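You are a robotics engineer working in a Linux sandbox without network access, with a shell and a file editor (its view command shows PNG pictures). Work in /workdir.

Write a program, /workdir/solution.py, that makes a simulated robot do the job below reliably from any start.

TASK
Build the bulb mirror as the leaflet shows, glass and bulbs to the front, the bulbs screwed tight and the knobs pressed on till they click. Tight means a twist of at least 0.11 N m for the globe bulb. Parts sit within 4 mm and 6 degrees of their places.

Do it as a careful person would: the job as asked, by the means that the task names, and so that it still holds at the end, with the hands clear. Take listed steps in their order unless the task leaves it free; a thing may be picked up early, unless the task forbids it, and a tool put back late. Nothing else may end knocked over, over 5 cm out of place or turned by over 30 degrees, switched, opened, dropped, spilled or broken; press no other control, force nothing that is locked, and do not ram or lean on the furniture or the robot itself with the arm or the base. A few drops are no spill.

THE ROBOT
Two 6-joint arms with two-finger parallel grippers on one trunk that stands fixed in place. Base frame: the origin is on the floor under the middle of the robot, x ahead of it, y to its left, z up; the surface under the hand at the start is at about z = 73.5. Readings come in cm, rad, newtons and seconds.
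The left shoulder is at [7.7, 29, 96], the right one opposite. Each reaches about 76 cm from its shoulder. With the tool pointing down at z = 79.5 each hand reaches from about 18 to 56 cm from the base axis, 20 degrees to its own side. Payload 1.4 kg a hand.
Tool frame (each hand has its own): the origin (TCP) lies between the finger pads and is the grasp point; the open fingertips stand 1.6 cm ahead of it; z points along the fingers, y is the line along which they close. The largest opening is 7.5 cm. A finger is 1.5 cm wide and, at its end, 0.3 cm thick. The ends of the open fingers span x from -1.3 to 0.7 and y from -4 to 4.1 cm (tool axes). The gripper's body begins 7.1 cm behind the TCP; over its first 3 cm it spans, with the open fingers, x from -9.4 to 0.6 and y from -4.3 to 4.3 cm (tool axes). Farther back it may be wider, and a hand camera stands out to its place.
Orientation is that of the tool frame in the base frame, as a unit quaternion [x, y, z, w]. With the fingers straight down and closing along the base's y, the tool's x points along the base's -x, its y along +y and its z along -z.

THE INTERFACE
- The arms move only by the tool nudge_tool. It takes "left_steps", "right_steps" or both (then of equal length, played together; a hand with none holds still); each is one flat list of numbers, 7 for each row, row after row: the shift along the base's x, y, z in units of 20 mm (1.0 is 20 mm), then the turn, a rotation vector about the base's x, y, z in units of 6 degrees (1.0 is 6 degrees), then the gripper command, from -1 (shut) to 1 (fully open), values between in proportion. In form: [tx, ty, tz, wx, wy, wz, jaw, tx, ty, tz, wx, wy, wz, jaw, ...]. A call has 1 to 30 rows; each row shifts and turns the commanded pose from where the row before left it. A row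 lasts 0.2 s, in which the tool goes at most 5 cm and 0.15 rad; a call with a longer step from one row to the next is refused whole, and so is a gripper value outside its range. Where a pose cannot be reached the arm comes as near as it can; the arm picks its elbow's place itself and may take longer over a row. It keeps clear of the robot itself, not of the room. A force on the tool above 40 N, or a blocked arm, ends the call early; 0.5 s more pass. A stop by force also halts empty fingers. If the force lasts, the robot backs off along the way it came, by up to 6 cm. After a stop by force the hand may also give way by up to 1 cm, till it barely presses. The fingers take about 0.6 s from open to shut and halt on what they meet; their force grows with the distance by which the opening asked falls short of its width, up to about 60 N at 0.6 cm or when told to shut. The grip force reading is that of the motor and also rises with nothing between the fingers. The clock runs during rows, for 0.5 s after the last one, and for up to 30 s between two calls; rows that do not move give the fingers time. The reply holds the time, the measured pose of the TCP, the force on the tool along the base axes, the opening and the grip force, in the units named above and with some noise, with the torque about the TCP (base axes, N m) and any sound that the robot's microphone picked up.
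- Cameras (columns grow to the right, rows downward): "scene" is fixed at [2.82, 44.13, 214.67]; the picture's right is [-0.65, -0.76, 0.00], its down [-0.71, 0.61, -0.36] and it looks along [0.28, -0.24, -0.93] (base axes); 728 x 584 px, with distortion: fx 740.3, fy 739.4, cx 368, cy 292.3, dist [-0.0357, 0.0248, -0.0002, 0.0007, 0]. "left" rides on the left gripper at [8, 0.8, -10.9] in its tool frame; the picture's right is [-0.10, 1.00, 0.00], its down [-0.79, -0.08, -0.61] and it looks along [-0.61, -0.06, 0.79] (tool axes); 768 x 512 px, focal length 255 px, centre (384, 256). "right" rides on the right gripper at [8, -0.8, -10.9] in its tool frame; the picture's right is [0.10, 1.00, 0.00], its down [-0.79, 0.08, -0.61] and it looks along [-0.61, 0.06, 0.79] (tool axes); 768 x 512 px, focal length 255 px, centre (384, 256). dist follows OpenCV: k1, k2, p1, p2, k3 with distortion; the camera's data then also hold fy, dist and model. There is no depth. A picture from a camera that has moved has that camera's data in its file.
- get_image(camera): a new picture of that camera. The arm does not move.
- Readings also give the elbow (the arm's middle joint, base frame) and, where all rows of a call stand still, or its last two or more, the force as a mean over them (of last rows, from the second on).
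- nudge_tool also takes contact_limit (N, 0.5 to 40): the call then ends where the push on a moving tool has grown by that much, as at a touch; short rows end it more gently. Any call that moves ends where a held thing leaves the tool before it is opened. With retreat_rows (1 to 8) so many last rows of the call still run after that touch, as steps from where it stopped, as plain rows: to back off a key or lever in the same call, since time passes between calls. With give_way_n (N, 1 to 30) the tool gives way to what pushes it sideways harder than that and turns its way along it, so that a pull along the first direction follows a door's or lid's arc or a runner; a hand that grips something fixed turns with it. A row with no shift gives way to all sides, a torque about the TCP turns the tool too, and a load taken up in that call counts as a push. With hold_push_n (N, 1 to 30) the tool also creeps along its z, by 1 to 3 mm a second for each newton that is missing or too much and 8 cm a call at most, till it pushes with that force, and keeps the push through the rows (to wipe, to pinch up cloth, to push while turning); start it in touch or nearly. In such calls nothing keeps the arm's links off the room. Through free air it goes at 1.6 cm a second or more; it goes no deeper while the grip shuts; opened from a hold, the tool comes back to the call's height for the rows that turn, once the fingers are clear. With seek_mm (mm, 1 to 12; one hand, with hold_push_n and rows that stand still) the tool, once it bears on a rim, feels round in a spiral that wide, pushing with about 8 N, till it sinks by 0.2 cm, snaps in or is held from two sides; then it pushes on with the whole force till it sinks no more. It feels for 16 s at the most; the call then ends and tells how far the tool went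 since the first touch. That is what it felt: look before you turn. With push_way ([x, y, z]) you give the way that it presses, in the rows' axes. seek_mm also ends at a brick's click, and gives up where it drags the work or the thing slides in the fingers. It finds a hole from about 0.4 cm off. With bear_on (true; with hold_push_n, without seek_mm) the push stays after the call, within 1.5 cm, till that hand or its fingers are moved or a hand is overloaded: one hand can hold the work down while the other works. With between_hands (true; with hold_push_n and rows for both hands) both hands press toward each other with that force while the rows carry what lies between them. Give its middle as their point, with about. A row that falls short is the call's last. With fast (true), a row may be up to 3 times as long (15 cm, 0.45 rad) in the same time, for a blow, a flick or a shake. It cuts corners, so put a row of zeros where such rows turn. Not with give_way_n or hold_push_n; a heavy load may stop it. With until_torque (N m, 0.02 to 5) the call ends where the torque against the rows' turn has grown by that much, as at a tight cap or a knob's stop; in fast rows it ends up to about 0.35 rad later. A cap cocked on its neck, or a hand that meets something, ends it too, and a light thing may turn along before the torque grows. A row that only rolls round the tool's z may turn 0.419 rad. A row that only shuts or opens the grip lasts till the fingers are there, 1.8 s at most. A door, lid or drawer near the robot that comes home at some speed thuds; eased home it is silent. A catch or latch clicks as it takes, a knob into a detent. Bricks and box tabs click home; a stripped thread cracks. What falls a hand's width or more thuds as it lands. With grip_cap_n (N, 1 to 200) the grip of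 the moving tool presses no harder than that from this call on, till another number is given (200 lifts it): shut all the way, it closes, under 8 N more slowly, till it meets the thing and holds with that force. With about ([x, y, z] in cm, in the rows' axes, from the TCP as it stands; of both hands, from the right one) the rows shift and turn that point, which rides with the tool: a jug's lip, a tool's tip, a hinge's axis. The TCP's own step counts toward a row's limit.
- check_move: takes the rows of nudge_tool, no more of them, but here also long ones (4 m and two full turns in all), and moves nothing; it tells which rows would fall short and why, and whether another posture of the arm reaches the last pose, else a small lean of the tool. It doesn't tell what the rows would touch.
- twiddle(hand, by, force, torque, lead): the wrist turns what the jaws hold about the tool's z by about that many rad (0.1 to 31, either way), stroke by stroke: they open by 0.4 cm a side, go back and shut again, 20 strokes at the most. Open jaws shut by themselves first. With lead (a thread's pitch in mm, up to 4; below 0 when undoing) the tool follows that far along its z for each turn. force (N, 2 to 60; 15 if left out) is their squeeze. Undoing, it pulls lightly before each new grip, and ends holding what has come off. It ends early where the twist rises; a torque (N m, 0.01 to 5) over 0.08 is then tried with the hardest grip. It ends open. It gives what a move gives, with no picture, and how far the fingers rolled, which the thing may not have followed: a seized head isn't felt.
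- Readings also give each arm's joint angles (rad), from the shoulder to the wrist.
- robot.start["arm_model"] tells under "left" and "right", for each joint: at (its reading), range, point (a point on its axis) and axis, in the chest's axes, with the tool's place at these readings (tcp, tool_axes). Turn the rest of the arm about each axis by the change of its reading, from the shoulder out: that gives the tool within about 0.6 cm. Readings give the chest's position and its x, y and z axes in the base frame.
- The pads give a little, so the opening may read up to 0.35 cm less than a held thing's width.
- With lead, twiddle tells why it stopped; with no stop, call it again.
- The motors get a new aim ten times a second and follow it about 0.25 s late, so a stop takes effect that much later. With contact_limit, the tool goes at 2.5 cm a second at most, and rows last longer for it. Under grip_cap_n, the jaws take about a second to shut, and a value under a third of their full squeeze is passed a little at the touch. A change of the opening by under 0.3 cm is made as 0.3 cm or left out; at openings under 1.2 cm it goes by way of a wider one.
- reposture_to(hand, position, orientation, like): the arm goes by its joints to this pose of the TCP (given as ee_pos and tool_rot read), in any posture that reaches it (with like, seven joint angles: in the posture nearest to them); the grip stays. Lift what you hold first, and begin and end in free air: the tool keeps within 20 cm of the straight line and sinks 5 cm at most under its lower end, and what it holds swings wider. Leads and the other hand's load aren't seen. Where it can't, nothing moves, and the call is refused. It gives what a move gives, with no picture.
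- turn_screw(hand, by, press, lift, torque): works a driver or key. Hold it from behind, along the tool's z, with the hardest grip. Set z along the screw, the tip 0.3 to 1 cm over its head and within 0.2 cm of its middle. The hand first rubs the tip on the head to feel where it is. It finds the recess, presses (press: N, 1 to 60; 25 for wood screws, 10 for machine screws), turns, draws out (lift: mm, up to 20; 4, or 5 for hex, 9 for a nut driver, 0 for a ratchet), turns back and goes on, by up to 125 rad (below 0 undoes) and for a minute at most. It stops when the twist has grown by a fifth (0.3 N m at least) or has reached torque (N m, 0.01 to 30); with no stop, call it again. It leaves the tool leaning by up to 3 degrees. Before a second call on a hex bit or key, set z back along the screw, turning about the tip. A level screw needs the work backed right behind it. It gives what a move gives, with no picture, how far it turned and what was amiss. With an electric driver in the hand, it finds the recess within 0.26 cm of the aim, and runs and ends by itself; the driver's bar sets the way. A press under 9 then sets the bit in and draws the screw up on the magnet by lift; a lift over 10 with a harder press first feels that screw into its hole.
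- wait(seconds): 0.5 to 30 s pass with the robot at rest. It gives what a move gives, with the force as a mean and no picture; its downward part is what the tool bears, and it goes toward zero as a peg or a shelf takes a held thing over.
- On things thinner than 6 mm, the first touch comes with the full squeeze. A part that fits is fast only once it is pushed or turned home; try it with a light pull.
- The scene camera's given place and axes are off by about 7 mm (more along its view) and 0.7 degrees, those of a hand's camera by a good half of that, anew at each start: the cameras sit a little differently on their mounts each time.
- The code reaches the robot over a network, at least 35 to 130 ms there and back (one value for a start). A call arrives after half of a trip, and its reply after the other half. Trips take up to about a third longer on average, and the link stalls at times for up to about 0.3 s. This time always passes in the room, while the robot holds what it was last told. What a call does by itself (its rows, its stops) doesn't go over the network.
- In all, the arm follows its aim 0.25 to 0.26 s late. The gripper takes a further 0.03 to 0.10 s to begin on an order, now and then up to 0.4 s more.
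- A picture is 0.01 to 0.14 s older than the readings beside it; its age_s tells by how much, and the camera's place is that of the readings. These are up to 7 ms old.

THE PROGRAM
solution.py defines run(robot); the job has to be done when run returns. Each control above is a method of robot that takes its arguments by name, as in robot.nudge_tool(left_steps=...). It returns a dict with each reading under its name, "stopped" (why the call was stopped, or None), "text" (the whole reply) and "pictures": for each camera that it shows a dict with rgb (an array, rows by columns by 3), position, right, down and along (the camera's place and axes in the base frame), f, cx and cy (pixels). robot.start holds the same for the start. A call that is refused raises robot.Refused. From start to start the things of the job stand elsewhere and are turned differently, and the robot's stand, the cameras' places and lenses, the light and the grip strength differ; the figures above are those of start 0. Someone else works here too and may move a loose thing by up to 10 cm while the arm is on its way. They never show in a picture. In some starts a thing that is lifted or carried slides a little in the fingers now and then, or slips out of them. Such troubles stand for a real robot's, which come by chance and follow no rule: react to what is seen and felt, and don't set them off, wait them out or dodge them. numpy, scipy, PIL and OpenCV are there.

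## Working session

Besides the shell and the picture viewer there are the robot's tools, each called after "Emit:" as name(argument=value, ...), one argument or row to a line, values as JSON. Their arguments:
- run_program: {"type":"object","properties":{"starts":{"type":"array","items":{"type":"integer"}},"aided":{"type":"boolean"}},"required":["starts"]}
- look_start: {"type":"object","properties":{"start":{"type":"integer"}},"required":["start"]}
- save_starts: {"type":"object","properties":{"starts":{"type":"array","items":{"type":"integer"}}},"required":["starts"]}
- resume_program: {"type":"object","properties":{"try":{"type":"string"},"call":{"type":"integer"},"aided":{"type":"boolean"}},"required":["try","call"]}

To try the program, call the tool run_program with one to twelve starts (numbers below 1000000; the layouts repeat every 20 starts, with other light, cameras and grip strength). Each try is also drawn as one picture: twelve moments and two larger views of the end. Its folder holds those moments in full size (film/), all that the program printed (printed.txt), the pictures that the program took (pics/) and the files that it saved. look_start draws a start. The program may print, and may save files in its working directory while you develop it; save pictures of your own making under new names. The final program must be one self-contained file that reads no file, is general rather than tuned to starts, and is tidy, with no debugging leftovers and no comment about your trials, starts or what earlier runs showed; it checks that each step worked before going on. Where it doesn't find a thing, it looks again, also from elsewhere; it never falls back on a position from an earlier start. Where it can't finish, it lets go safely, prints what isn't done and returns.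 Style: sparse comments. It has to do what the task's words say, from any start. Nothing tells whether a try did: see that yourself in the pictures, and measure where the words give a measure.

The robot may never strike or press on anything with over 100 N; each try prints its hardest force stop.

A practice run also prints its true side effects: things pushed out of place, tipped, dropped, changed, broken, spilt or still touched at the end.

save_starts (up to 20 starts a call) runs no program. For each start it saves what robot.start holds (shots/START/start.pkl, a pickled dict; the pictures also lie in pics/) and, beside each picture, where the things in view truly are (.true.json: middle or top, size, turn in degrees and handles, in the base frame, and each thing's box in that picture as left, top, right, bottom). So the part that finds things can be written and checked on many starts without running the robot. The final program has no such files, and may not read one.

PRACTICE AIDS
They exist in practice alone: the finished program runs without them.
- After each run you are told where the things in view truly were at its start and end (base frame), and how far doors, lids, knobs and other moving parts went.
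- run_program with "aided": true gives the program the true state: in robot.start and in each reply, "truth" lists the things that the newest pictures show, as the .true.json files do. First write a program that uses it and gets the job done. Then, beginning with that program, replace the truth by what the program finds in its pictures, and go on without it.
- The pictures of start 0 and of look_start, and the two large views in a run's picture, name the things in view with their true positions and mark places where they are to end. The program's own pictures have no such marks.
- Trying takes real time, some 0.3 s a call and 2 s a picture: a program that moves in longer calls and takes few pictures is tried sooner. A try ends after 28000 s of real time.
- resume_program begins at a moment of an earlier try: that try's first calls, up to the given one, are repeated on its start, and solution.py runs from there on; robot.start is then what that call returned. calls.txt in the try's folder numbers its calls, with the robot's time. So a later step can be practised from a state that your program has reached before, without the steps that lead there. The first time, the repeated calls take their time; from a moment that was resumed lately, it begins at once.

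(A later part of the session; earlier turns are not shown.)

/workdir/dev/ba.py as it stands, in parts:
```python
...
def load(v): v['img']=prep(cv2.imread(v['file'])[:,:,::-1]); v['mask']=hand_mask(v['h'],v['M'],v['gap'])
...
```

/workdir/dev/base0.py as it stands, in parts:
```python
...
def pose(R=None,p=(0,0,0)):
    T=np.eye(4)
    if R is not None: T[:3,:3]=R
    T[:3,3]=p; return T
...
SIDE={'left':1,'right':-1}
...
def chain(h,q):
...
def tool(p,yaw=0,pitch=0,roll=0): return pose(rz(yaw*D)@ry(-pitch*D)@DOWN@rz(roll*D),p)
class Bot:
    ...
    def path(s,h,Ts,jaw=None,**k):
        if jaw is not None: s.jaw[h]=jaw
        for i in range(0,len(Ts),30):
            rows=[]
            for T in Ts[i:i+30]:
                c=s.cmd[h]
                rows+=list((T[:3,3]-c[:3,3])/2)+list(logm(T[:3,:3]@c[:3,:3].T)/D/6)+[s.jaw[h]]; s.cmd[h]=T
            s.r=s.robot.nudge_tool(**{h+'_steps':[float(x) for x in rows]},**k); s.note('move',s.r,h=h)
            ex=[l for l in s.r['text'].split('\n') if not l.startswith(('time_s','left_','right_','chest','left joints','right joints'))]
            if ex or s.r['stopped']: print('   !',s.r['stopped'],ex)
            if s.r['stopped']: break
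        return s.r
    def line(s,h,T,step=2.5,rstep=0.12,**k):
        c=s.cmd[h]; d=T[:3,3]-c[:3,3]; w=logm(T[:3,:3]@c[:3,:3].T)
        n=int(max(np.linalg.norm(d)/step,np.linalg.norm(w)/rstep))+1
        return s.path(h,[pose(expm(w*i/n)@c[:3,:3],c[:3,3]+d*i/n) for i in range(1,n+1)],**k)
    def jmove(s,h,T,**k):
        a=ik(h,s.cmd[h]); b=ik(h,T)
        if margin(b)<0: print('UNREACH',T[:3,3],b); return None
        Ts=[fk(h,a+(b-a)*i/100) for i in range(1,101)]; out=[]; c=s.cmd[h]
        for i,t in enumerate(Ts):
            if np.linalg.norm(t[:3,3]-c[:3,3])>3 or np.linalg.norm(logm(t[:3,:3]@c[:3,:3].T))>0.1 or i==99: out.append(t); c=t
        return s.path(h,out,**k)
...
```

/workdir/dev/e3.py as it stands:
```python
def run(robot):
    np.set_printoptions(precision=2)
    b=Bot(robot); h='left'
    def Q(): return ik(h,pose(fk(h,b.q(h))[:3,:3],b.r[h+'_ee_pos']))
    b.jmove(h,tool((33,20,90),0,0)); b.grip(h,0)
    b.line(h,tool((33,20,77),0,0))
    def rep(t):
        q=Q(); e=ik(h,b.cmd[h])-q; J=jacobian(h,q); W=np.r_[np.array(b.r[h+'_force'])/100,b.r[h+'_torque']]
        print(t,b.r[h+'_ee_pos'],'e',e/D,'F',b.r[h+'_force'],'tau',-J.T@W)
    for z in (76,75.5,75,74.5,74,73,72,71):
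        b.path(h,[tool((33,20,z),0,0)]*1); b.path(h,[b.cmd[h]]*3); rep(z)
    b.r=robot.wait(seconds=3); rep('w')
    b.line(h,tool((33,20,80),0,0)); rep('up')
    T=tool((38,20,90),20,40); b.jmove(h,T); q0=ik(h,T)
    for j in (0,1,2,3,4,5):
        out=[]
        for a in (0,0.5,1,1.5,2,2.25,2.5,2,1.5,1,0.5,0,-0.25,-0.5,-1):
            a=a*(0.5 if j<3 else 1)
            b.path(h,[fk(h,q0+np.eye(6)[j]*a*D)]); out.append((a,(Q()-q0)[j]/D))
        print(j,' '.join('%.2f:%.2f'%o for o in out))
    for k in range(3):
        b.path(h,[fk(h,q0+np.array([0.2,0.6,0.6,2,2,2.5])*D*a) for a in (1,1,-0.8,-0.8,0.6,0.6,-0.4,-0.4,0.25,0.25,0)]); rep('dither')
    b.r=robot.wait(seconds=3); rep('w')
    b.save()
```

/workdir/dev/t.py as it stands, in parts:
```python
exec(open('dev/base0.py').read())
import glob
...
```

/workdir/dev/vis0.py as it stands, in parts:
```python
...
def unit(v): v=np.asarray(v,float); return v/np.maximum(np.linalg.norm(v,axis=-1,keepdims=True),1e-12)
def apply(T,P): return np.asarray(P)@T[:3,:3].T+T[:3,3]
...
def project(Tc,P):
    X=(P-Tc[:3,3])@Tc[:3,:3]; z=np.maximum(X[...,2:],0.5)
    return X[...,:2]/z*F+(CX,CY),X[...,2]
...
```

```bash
cd /workdir; python3 - <<'EOF'
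s=open('dev/base0.py').read()
s=s.replace("'left joints','right joints'))]","'left joints','right joints','stops so far'))]").replace("            if s.r['stopped']: break","            if 'commanded pose is now' in s.r['text']: s.cmd[h]=s.T(h)\n            if s.r['stopped']: break")
open('dev/base0.py','w').write(s)
s=open('dev/e3.py').read()
s=s.replace('(33,20,','(36,3,').replace("(76,75.5,75,74.5,74,73,72,71)","(76,75.5,75.25,75,74.75,74.5,74.25,74)")
s=s.replace("    T=tool((38,20,90),20,40)","""    b.jmove(h,tool((39,3,80),0,28))
    for z in (76,75.5,75,74.5,74,73.5,73,72.5,72):
        b.line(h,tool((39,3,z),0,28),step=1); b.path(h,[b.cmd[h]]*3); rep(z)
    b.line(h,tool((36,3,85),0,28))
    T=tool((38,20,90),20,40)""")
open('dev/e3.py','w').write(s)
EOF
cat dev/base0.py dev/e3.py > solution.py; cat > dev/last.sh <<'EOF'
#!/bin/bash
# last.sh : newest run prefix
ls -d /workdir/runs/* | tail -1 | sed 's/_start.*//'
EOF
chmod +x dev/last.sh
```

```text
(no output)
```

Emit:
run_program(
  starts=[8],
)

```text
start 8: the program ran to its end; ended at 141 s after 136 calls; force stops 4, the hardest at 58 N; side effects: none; picture: runs/006_start8/film.png
truly, at the start (base frame, cm): mirror base middle [50.3, 1.2, 75.5], turned -93.0 degrees; mirror post middle [51.7, 32.6, 76.0], turned -84.0 degrees; mirror post middle [55.6, 25.1, 76.2], turned -98.0 degrees; mirror top rail middle [50.2, 40.4, 76.0], turned 6.0 degrees; gold finial middle [36.4, 19.9, 75.5], turned 169.0 degrees; gold finial middle [40.7, 20.2, 75.5], turned -179.0 degrees; mirror pane middle [61.8, -29.5, 82.1], turned -90.0 degrees; globe bulb middle [44.8, -22.1, 77.3], turned -90.0 degrees; globe bulb middle [44.8, -29.5, 77.3], turned -90.0 degrees; globe bulb middle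 [44.8, -36.9, 77.3], turned -90.0 degrees; globe bulb middle [52.3, -22.1, 77.3], turned -90.0 degrees; globe bulb middle [52.3, -29.5, 77.3], turned -90.0 degrees; globe bulb middle [52.3, -36.9, 77.3], turned -90.0 degrees; control knob middle [38.3, -25.5, 74.8], turned -90.0 degrees; control knob middle [38.3, -33.5, 74.8], turned -90.0 degrees; frame parts tray middle [48.8, 32.6, 74.3], turned -84.0 degrees
truly, at the end (base frame, cm): mirror base middle [50.3, 1.2, 75.5], turned -93.0 degrees; mirror post middle [51.7, 32.6, 76.0], turned -84.0 degrees; mirror post middle [55.6, 25.1, 76.2], turned -98.0 degrees; mirror top rail middle [50.2, 40.4, 76.0], turned 6.0 degrees; gold finial middle [36.4, 19.9, 75.5], turned 169.0 degrees; gold finial middle [40.7, 20.2, 75.5], turned -179.0 degrees; mirror pane middle [61.8, -29.5, 82.1], turned -90.0 degrees; globe bulb middle [44.8, -22.1, 77.3], turned -90.0 degrees; globe bulb middle [44.8, -29.5, 77.3], turned -90.0 degrees; globe bulb middle [44.8, -36.9, 77.3], turned -90.0 degrees; globe bulb middle [52.3, -22.1, 77.3], turned -90.0 degrees; globe bulb middle [52.3, -29.5, 77.3], turned -90.0 degrees; globe bulb middle [52.3, -36.9, 77.3], turned -90.0 degrees; control knob middle [38.3, -25.5, 74.8], turned -90.0 degrees; control knob middle [38.3, -33.5, 74.8], turned -90.0 degrees; frame parts tray middle [48.8, 32.6, 74.3], turned -84.0 degrees
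, 3.15, 75.65] e [-0.06  0.04  0.06 -0.11 -0.16 -0.07] F [-5.3, 1.9, 16.0] tau [-0.81  5.37  1.64 -0.46 -0.08  0.1 ]
   ! stopped in row 4 (left hand): the force on the tool passed its limit at 53 N (the readings are from after the stop); the commanded pose is now the measured one ['stopped in row 4 (left hand): the force on the tool passed its limit at 53 N (the readings are from after the stop); the commanded pose is now the measured one']
72.5 [38.87, 3.16, 75.64] e [ 0.02 -0.05  0.14 -0.22  0.03 -0.01] F [-2.7, -0.3, 17.8] tau [-0.84  6.75  3.41  0.42 -0.14  0.04]
   ! stopped in row 4 (left hand): the force on the tool passed its limit at 53 N (the readings are from after the stop); the commanded pose is now the measured one ['stopped in row 4 (left hand): the force on the tool passed its limit at 53 N (the readings are from after the stop); the commanded pose is now the measured one']
72 [38.87, 3.15, 75.64] e [-0.03 -0.02  0.03 -0.04 -0.09  0.05] F [-4.2, -0.2, 17.2] tau [-1.18  6.24  2.76  0.07 -0.02  0.04]
0 0.00:-0.70 0.25:-0.45 0.50:-0.17 0.75:0.15 1.00:0.62 1.12:0.90 1.25:0.89 1.00:0.61 0.75:0.36 0.50:0.05 0.25:-0.40 0.00:-0.57 -0.12:-0.63 -0.25:-0.69 -0.50:-0.94
1 0.00:0.52 0.25:0.57 0.50:0.85 0.75:1.16 1.00:1.20 1.12:1.50 1.25:1.82 1.00:1.80 0.75:1.64 0.50:1.30 0.25:1.26 0.00:0.97 -0.12:0.49 -0.25:0.51 -0.50:0.10
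2 0.00:1.21 0.25:1.39 0.50:1.47 0.75:1.53 1.00:1.78 1.12:2.22 1.25:2.38 1.00:2.44 0.75:1.88 0.50:1.73 0.25:1.52 0.00:1.47 -0.12:1.21 -0.25:0.89 -0.50:0.48
3 0.00:-0.63 0.50:-0.59 1.00:-0.52 1.50:0.27 2.00:0.52 2.25:1.22 2.50:1.54 2.00:1.40 1.50:1.40 1.00:0.66 0.50:0.41 0.00:0.00 -0.25:-0.03 -0.50:-0.53 -1.00:-0.74
4 0.00:-0.27 0.50:-0.27 1.00:0.17 1.50:0.70 2.00:1.13 2.25:1.23 2.50:1.52 2.00:1.60 1.50:1.50 1.00:1.13 0.50:0.59 0.00:0.22 -0.25:0.15 -0.50:-0.42 -1.00:-0.76
5 0.00:-0.00 0.50:-0.02 1.00:0.06 1.50:0.57 2.00:1.26 2.25:1.38 2.50:1.81 2.00:1.74 1.50:1.81 1.00:1.52 0.50:1.17 0.00:0.81 -0.25:0.56 -0.50:0.19 -1.00:-0.65
dither [37.74, 20.37, 89.18] e [ 0.54 -0.66 -1.    0.76  0.36  0.17] F [0.1, -0.5, -0.3] tau [-0.14 -0.06  0.02  0.05  0.08 -0.03]
dither [37.55, 20.44, 89.16] e [ 0.42 -0.45 -1.18  0.44  0.18  0.17] F [0.6, 0.0, -0.7] tau [ 0.05 -0.14  0.    0.1   0.02 -0.03]
dither [37.63, 20.49, 89.18] e [ 0.52 -0.38 -1.32  0.8   0.12  0.22] F [-0.2, 0.8, -0.3] tau [ 0.2  -0.09 -0.23 -0.1  -0.09  0.04]
w [37.67, 20.48, 89.22] e [ 0.54 -0.42 -1.18  0.7   0.13  0.23] F [-0.5, 0.4, -1.1] tau [ 0.03 -0.39 -0.56 -0.24  0.08  0.05]
```

```bash
cd /workdir; cat $(ls -d runs/*|tail -1)/printed.txt | head -22
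```

```text
76 [35.93, 2.94, 76.13] e [-0.03 -0.02  0.32 -0.49  0.27  0.2 ] F [-1.4, 1.0, 0.7] tau [-0.05 -0.09 -0.52 -0.45  0.04  0.01]
75.5 [35.96, 2.87, 75.72] e [-0.08 -0.04  0.6  -0.76  0.27  0.15] F [-0.5, 0.1, 1.0] tau [-0.09  0.27 -0.01 -0.17  0.1  -0.02]
75.25 [35.89, 2.93, 75.45] e [-0.07  0.17  0.15 -0.46  0.27  0.15] F [-1.4, 1.4, 0.8] tau [ 0.01 -0.09 -0.59 -0.5   0.01  0.09]
75 [35.89, 2.93, 75.23] e [-0.07  0.16  0.25 -0.6   0.27  0.15] F [-1.8, 0.9, 3.1] tau [-0.24  0.83 -0.14 -0.53  0.15  0.06]
74.75 [35.88, 2.95, 75.16] e [-0.06  0.42  0.21 -0.83  0.27  0.17] F [-2.4, 0.8, 5.9] tau [-0.44  1.77  0.17 -0.77  0.24  0.06]
74.5 [35.86, 2.93, 75.11] e [-0.1   0.52  0.52 -1.41  0.27  0.13] F [-0.4, 1.6, 8.2] tau [ 0.36  2.95  1.05 -0.52  0.01  0.08]
74.25 [35.89, 2.94, 75.07] e [ 0.03  0.6   0.87 -2.01  0.5   0.15] F [-0.8, 0.8, 13.4] tau [ 0.02  4.97  2.02 -0.68  0.28  0.03]
74 [35.79, 2.88, 75.02] e [-0.    0.87  0.83 -2.3   0.79  0.11] F [0.5, 0.2, 18.3] tau [ 0.14  7.13  3.41 -0.53  0.36  0.07]
w [35.78, 2.88, 75.02] e [-0.01  0.79  0.99 -2.48  0.79  0.1 ] F [0.6, 0.8, 18.0] tau [ 0.4   6.97  3.25 -0.58  0.27  0.03]
up [36.02, 2.9, 79.65] e [-0.   -0.4  -0.16  0.71  0.27  0.23] F [-0.4, -0.4, -1.7] tau [-0.29 -0.63 -0.32  0.07  0.04  0.04]
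76 [38.92, 2.93, 76.12] e [-0.03  0.17  0.11 -0.33  0.34  0.33] F [1.0, 0.1, 0.8] tau [ 0.26  0.46  0.47  0.21 -0.09  0.03]
75.5 [38.9, 3.0, 75.75] e [-0.02  0.46 -0.05 -0.46  0.23  0.28] F [-1.6, 0.5, 7.8] tau [-0.28  2.8   1.2   0.02 -0.06  0.04]
75 [38.94, 3.12, 75.63] e [-0.02  1.03  0.04 -1.23 -0.17  0.28] F [-5.3, 1.8, 17.8] tau [-0.83  6.09  2.09 -0.3  -0.09  0.09]
74.5 [38.92, 3.14, 75.5] e [-0.18  1.44  0.45 -2.39 -0.57  0.3 ] F [-7.6, 2.5, 28.9] tau [-1.18 10.07  3.76 -0.29 -0.21  0.1 ]
74 [38.76, 3.29, 75.07] e [-0.18  1.62  0.49 -3.19 -0.57  0.3 ] F [-8.9, 1.9, 33.4] tau [-1.76 11.59  4.36 -0.34 -0.11  0.16]
   ! stopped in row 1 (left hand): the force on the tool passed its limit at 43 N (the readings are from after the stop); the commanded pose is now the measured one ['stopped in row 1 (left hand): the force on the tool passed its limit at 43 N (the readings are from after the stop); the commanded pose is now the measured one']
73.5 [38.9, 3.15, 75.65] e [-0.06 -0.06  0.11 -0.14 -0.14  0.03] F [-5.5, 2.5, 16.4] tau [-0.65  5.4   1.5  -0.55 -0.17  0.13]
   ! stopped in row 3 (left hand): the force on the tool passed its limit at 58 N (the readings are from after the stop); the commanded pose is now the measured one ['stopped in row 3 (left hand): the force on the tool passed its limit at 58 N (the readings are from after the stop); the commanded pose is now the measured one']
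73 [38.9, 3.15, 75.65] e [-0.06  0.04  0.06 -0.11 -0.16 -0.07] F [-5.3, 1.9, 16.0] tau [-0.81  5.37  1.64 -0.46 -0.08  0.1 ]
   ! stopped in row 4 (left hand): the force on the tool passed its limit at 53 N (the readings are from after the stop); the commanded pose is now the measured one ['stopped in row 4 (left hand): the force on the tool passed its limit at 53 N (the readings are from after the stop); the commanded pose is now the measured one']
72.5 [38.87, 3.16, 75.64] e [ 0.02 -0.05  0.14 -0.22  0.03 -0.01] F [-2.7, -0.3, 17.8] tau [-0.84  6.75  3.41  0.42 -0.14  0.04]
   ! stopped in row 4 (left hand): the force on the tool passed its limit at 53 N (the readings are from after the stop); the commanded pose is now the measured one ['stopped in row 4 (left hand): the force on the tool passed its limit at 53 N (the readings are from after the stop); the commanded pose is now the measured one']
```

```bash
cd /workdir; cat > dev/t.py <<'EOF'
for f in('base0','vis0'): exec(open(f'/workdir/dev/{f}.py').read())
def sproj(p,P):
    R=np.array([p['right'],p['down'],p['along']]); K=np.array([[p['f'],0,p['cx']-.5],[0,p['fy'],p['cy']-.5],[0,0,1]]); Xc=(np.array(P,float)-p['position'])@R.T
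    return cv2.projectPoints(Xc.reshape(-1,1,3),np.zeros(3),np.zeros(3),K,np.array(p['dist']))[0][:,0],Xc[:,2]
def balls(h,q,gap=7.5):
    C=chain(h,q); s=SIDE[h]; B=[]
    def add(k,L):
        for l in L: B.append(np.r_[apply(C[k],l[:3]),l[3]])
    add(1,[(0,0,z,4.3) for z in(0,6,12,18,26.4)])
    add(2,[(x,0,6,3.5) for x in(2,7,12,17,21,24.5)])
    add(3,[(3,0,2,3.6),(7.4,0,5.5,3.9)])
    add(4,[(0,0,0,3.6),(3.5,0,0,3.2)])
    g=gap/2
    add(6,[(-4.4,0,-11,3.3)]+[(x,y,-8.2,1.9) for x in(-1,-4.4,-7.8) for y in(-3,0,3)]+[(2,0.8*s,-11,1),(5,0.8*s,-11.5,1),(8.8,0.8*s,-11.8,1.9)])
    for sg in(-1,1): add(6,[(x,sg*(g+y),z,r) for x,y,z,r in[(-0.3,0.15,0.9,0.8),(-0.1,0.3,-0.7,0.8),(-1.7,0.3,-0.7,0.8),(-0.3,0.7,-2.8,1.1),(-3,0.7,-2.8,1.1),(-0.7,1.1,-5.5,1.5),(-3.5,1.1,-5.5,1.5),(-6.3,1.1,-5.5,1.5)]])
    return np.array(B)
ims=[]
for i,box in((4,(250,0,728,400)),(11,(130,0,608,400)),(17,(250,0,728,400)),(3,(60,0,538,400))):
    d=pickle.load(open(f'shots/{i}/start.pkl','rb')); p=d['pictures']['scene']; k=2; im=cv2.resize(((p['rgb'][:,:,::-1]/255.)**0.6*255).astype(np.uint8),None,fx=k,fy=k)
    for h in SIDE:
        B=balls(h,np.delete(d[h+'_joint angles'],2)); uv,z=sproj(p,B[:,:3])
        if (i,h) in((4,'right'),(11,'left'),(17,'right'),(3,'left')): continue
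        for u,zz,b in zip(uv,z,B): cv2.circle(im,(int(u[0]*k),int(u[1]*k)),int(b[3]*p['f']/zz*k),(0,0,255),1)
    for z in(84,89):
        P=[(x,y,z) for x,y in((-8,-40),(15,-40),(15,40),(-8,40))]; uv,_=sproj(p,P); cv2.polylines(im,[(uv*k).astype(np.int32)],True,(0,255,0),1)
    ims.append(im[box[1]*k:box[3]*k,box[0]*k:box[2]*k])
cv2.imwrite('v/a.png',np.vstack([np.hstack(ims[:2]),np.hstack(ims[2:])]))
EOF
python3 dev/t.py
```

```text
(no output)
```

View /workdir/v/a.png

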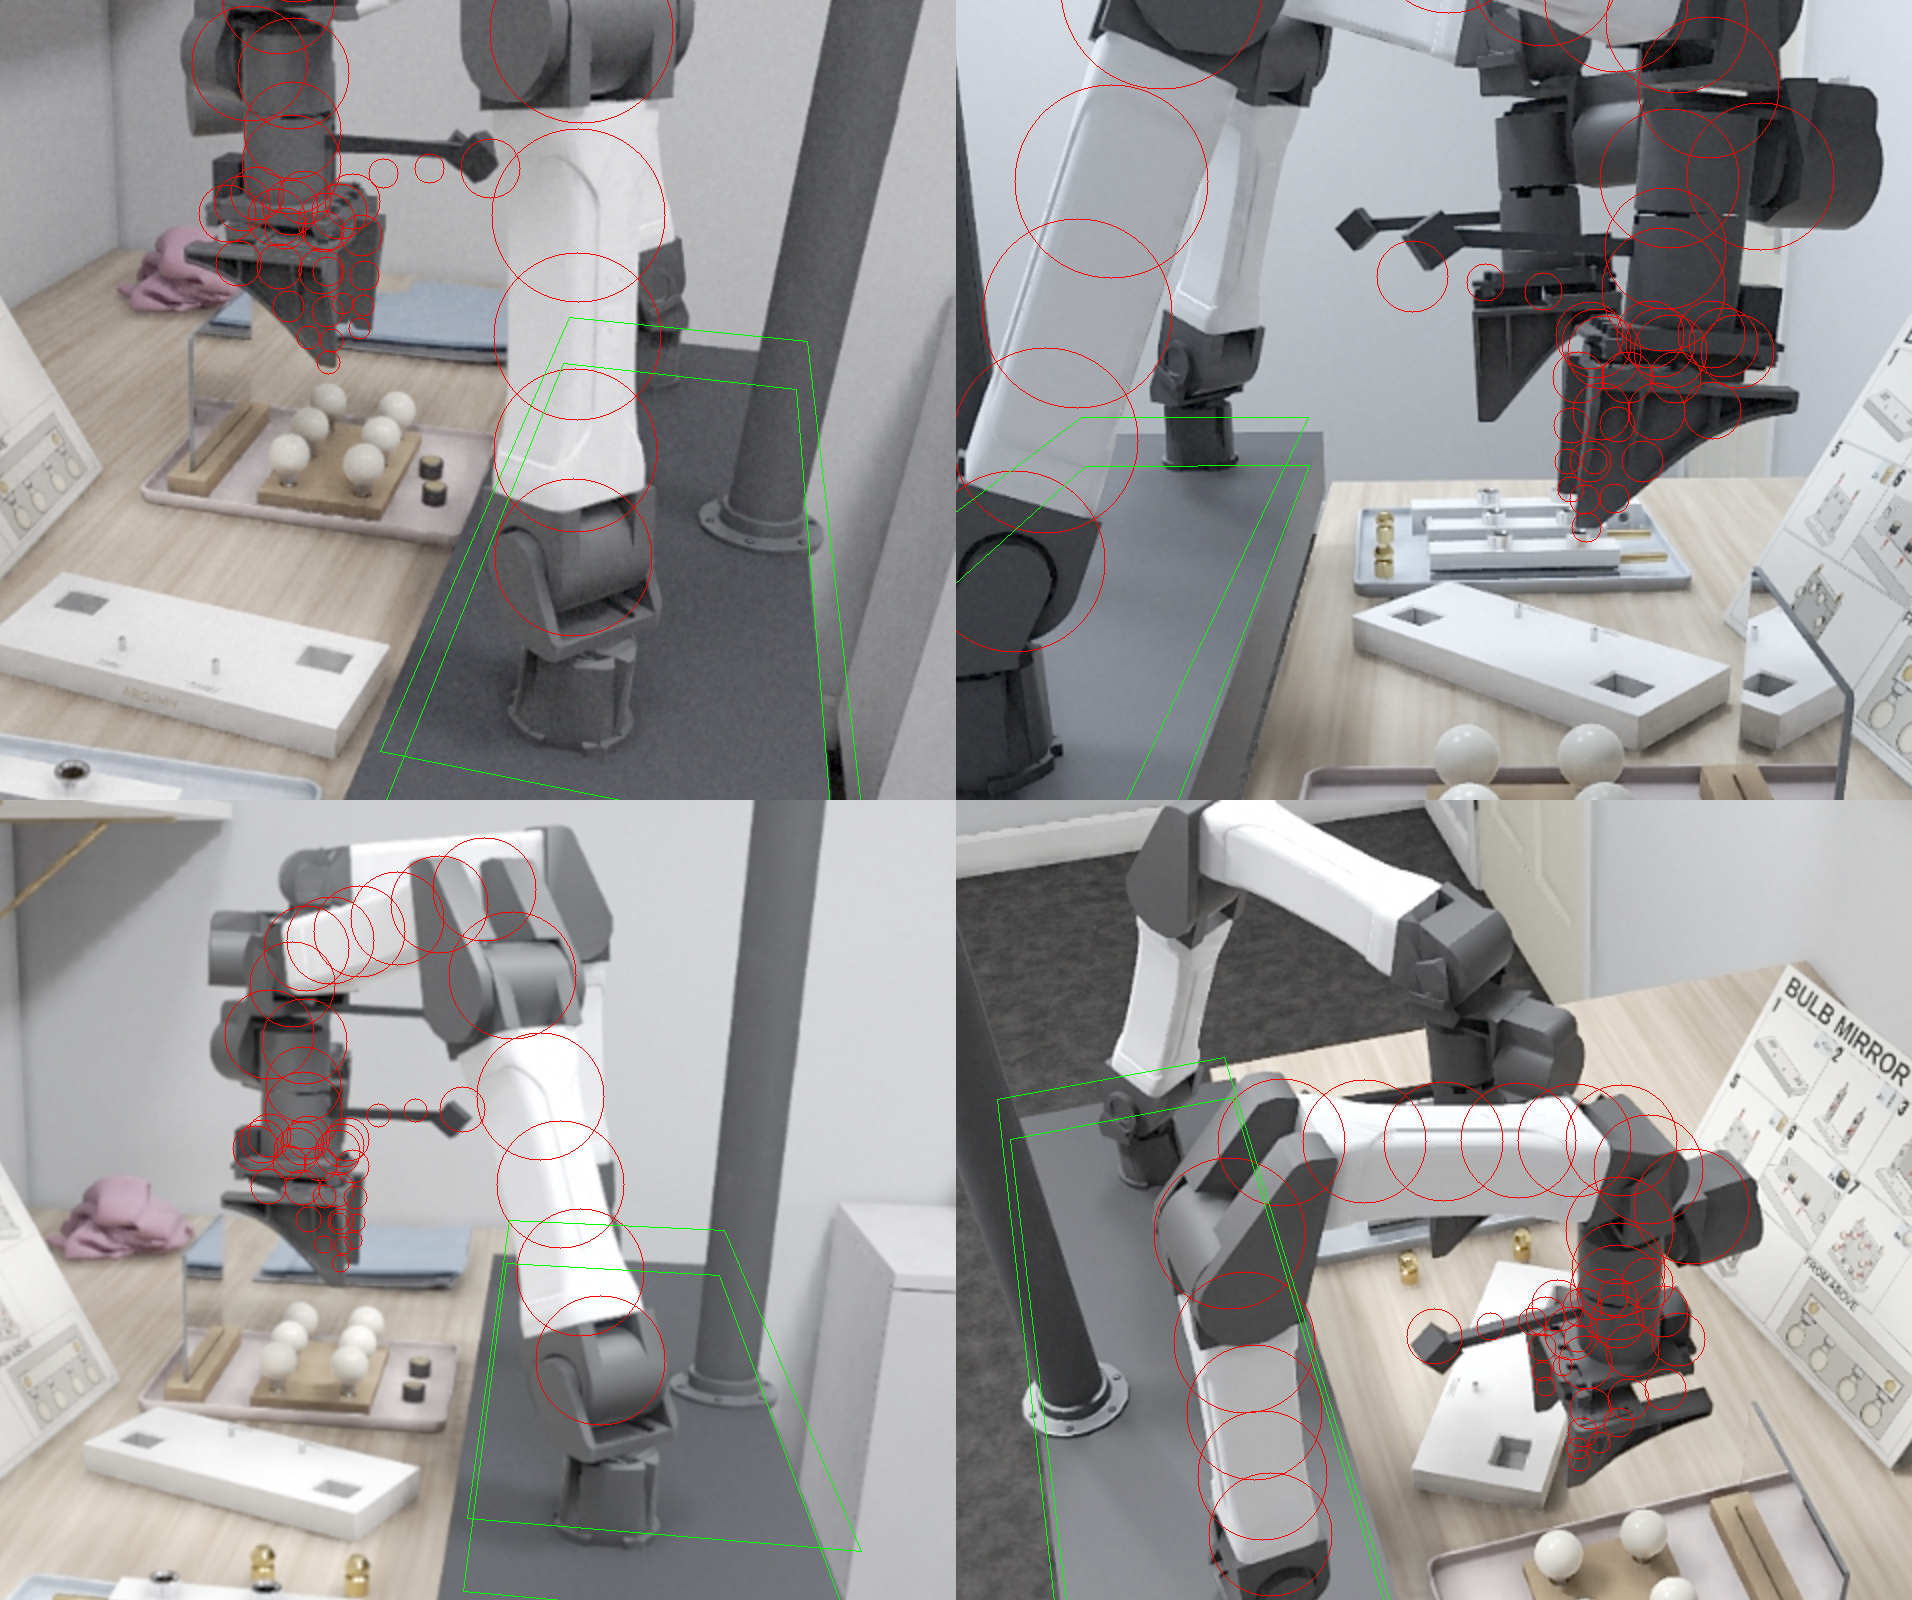

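```bash
cd /workdir; cat > dev/ortho.py <<'EOF'
def ortho(im,Tc,T,u,v,w0,ur,vr,res,tick=1):
    """plane: point = a*u+b*v+w0 in frame T"""
    a=np.arange(ur[0],ur[1],res); b=np.arange(vr[1],vr[0],-res); A,B=np.meshgrid(a,b)
    uv,z=project(Tc,apply(T,A[...,None]*u+B[...,None]*v+w0)); o=cv2.remap(im,uv.astype(np.float32),None,cv2.INTER_CUBIC)
    for t in np.arange(np.ceil(ur[0]/tick)*tick,ur[1],tick):
        x=int(round((t-ur[0])/res)); o[::6,min(x,o.shape[1]-1)]=(0,0,255); cv2.putText(o,'%g'%t,(x+1,10),0,0.35,(0,0,255))
    for t in np.arange(np.ceil(vr[0]/tick)*tick,vr[1],tick):
        y=int(round((vr[1]-t)/res)); o[min(y,o.shape[0]-1),::6]=(0,0,255); cv2.putText(o,'%g'%t,(1,y-1),0,0.35,(0,0,255))
    return o
def tile(ims,cols,f='/workdir/v/a.png'):
    H=max(i.shape[0] for i in ims); W=max(i.shape[1] for i in ims); ims=[cv2.copyMakeBorder(i,0,H-i.shape[0]+2,0,W-i.shape[1]+2,0) for i in ims]
    while len(ims)%cols: ims.append(ims[0]*0)
    cv2.imwrite(f,np.vstack([np.hstack(ims[k:k+cols]) for k in range(0,len(ims),cols)]))
EOF
cat > dev/t.py <<'EOF'
exec(open('dev/ba.py').read().split("if __name__")[0]); exec(open('dev/ortho.py').read())
S,d=pickle.load(open('dev/S2.pkl','rb')); s=S[-1]; V={v['n']:v for v in s['V']}; O=s['objs']
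for o in O: print(o[0],o[1][:3,3].round(2),end='; ')
def f(n,T,*a,**k): return ortho(cv2.imread(V[n]['file']),V[n]['T'],T,*a,**k)
B=O[0][1]; P1=O[1][1]; P2=O[2][1]; RL=O[3][1]; r=0.0125
def face(n,p):
    c=V[n]['T'][:3,3]-p; u=unit(np.cross(Z,c)); return f(n,pose(None,p),u,Z,0*Z,(-2.5,2.5),(-0.5,4),r)
ims=[f(3,B,X,Y,Z*4.1,(1,6),(-5,-0.5),r),f(2,B,X,Y,Z*4.1,(-6,-1),(-5,-0.5),r),f(3,B,X,Y,Z*3,(8,13),(0,4.5),r),face(6,apply(B,(-3.5,-2.5,3))),
 f(13,P2,Y,Z,X*1.8,(-2.5,2.5),(15,19.5),r),f(14,P1,Y,Z,X*-1.8,(-2.5,2.5),(15,19.5),r),f(10,P1,Y,Z,X*1.8,(-2.5,2.5),(-0.5,4),r),f(12,P2,X,Z,0*Z,(-2.5,2.5),(19.3,23.8),r),
 f(10,RL,X,Y,Z*-1.8,(-13,-8),(-2.25,2.25),r),face(26,np.array([38.4,33.4,73.5])),face(13,np.array([34.2,40.7,73.9])),face(20,O[8][1][:3,3])]
tile(ims,4)
EOF
python3 dev/t.py
```

```text
base [46.14 18.83 73.5 ]; post [35.58 51.4  75.4 ]; post [38.34 42.95 75.4 ]; rail [49.5  58.36 75.4 ]; bulb [41.36 -7.01 74.08]; bulb [ 40.52 -14.38  74.08]; bulb [ 39.67 -21.75  74.08]; bulb [48.82 -7.86 74.08]; bulb [ 47.98 -15.24  74.08]; bulb [ 47.13 -22.61  74.08]; knob [34.5  -9.64 73.9 ]; knob [ 33.58 -17.62  73.9 ]; 
```

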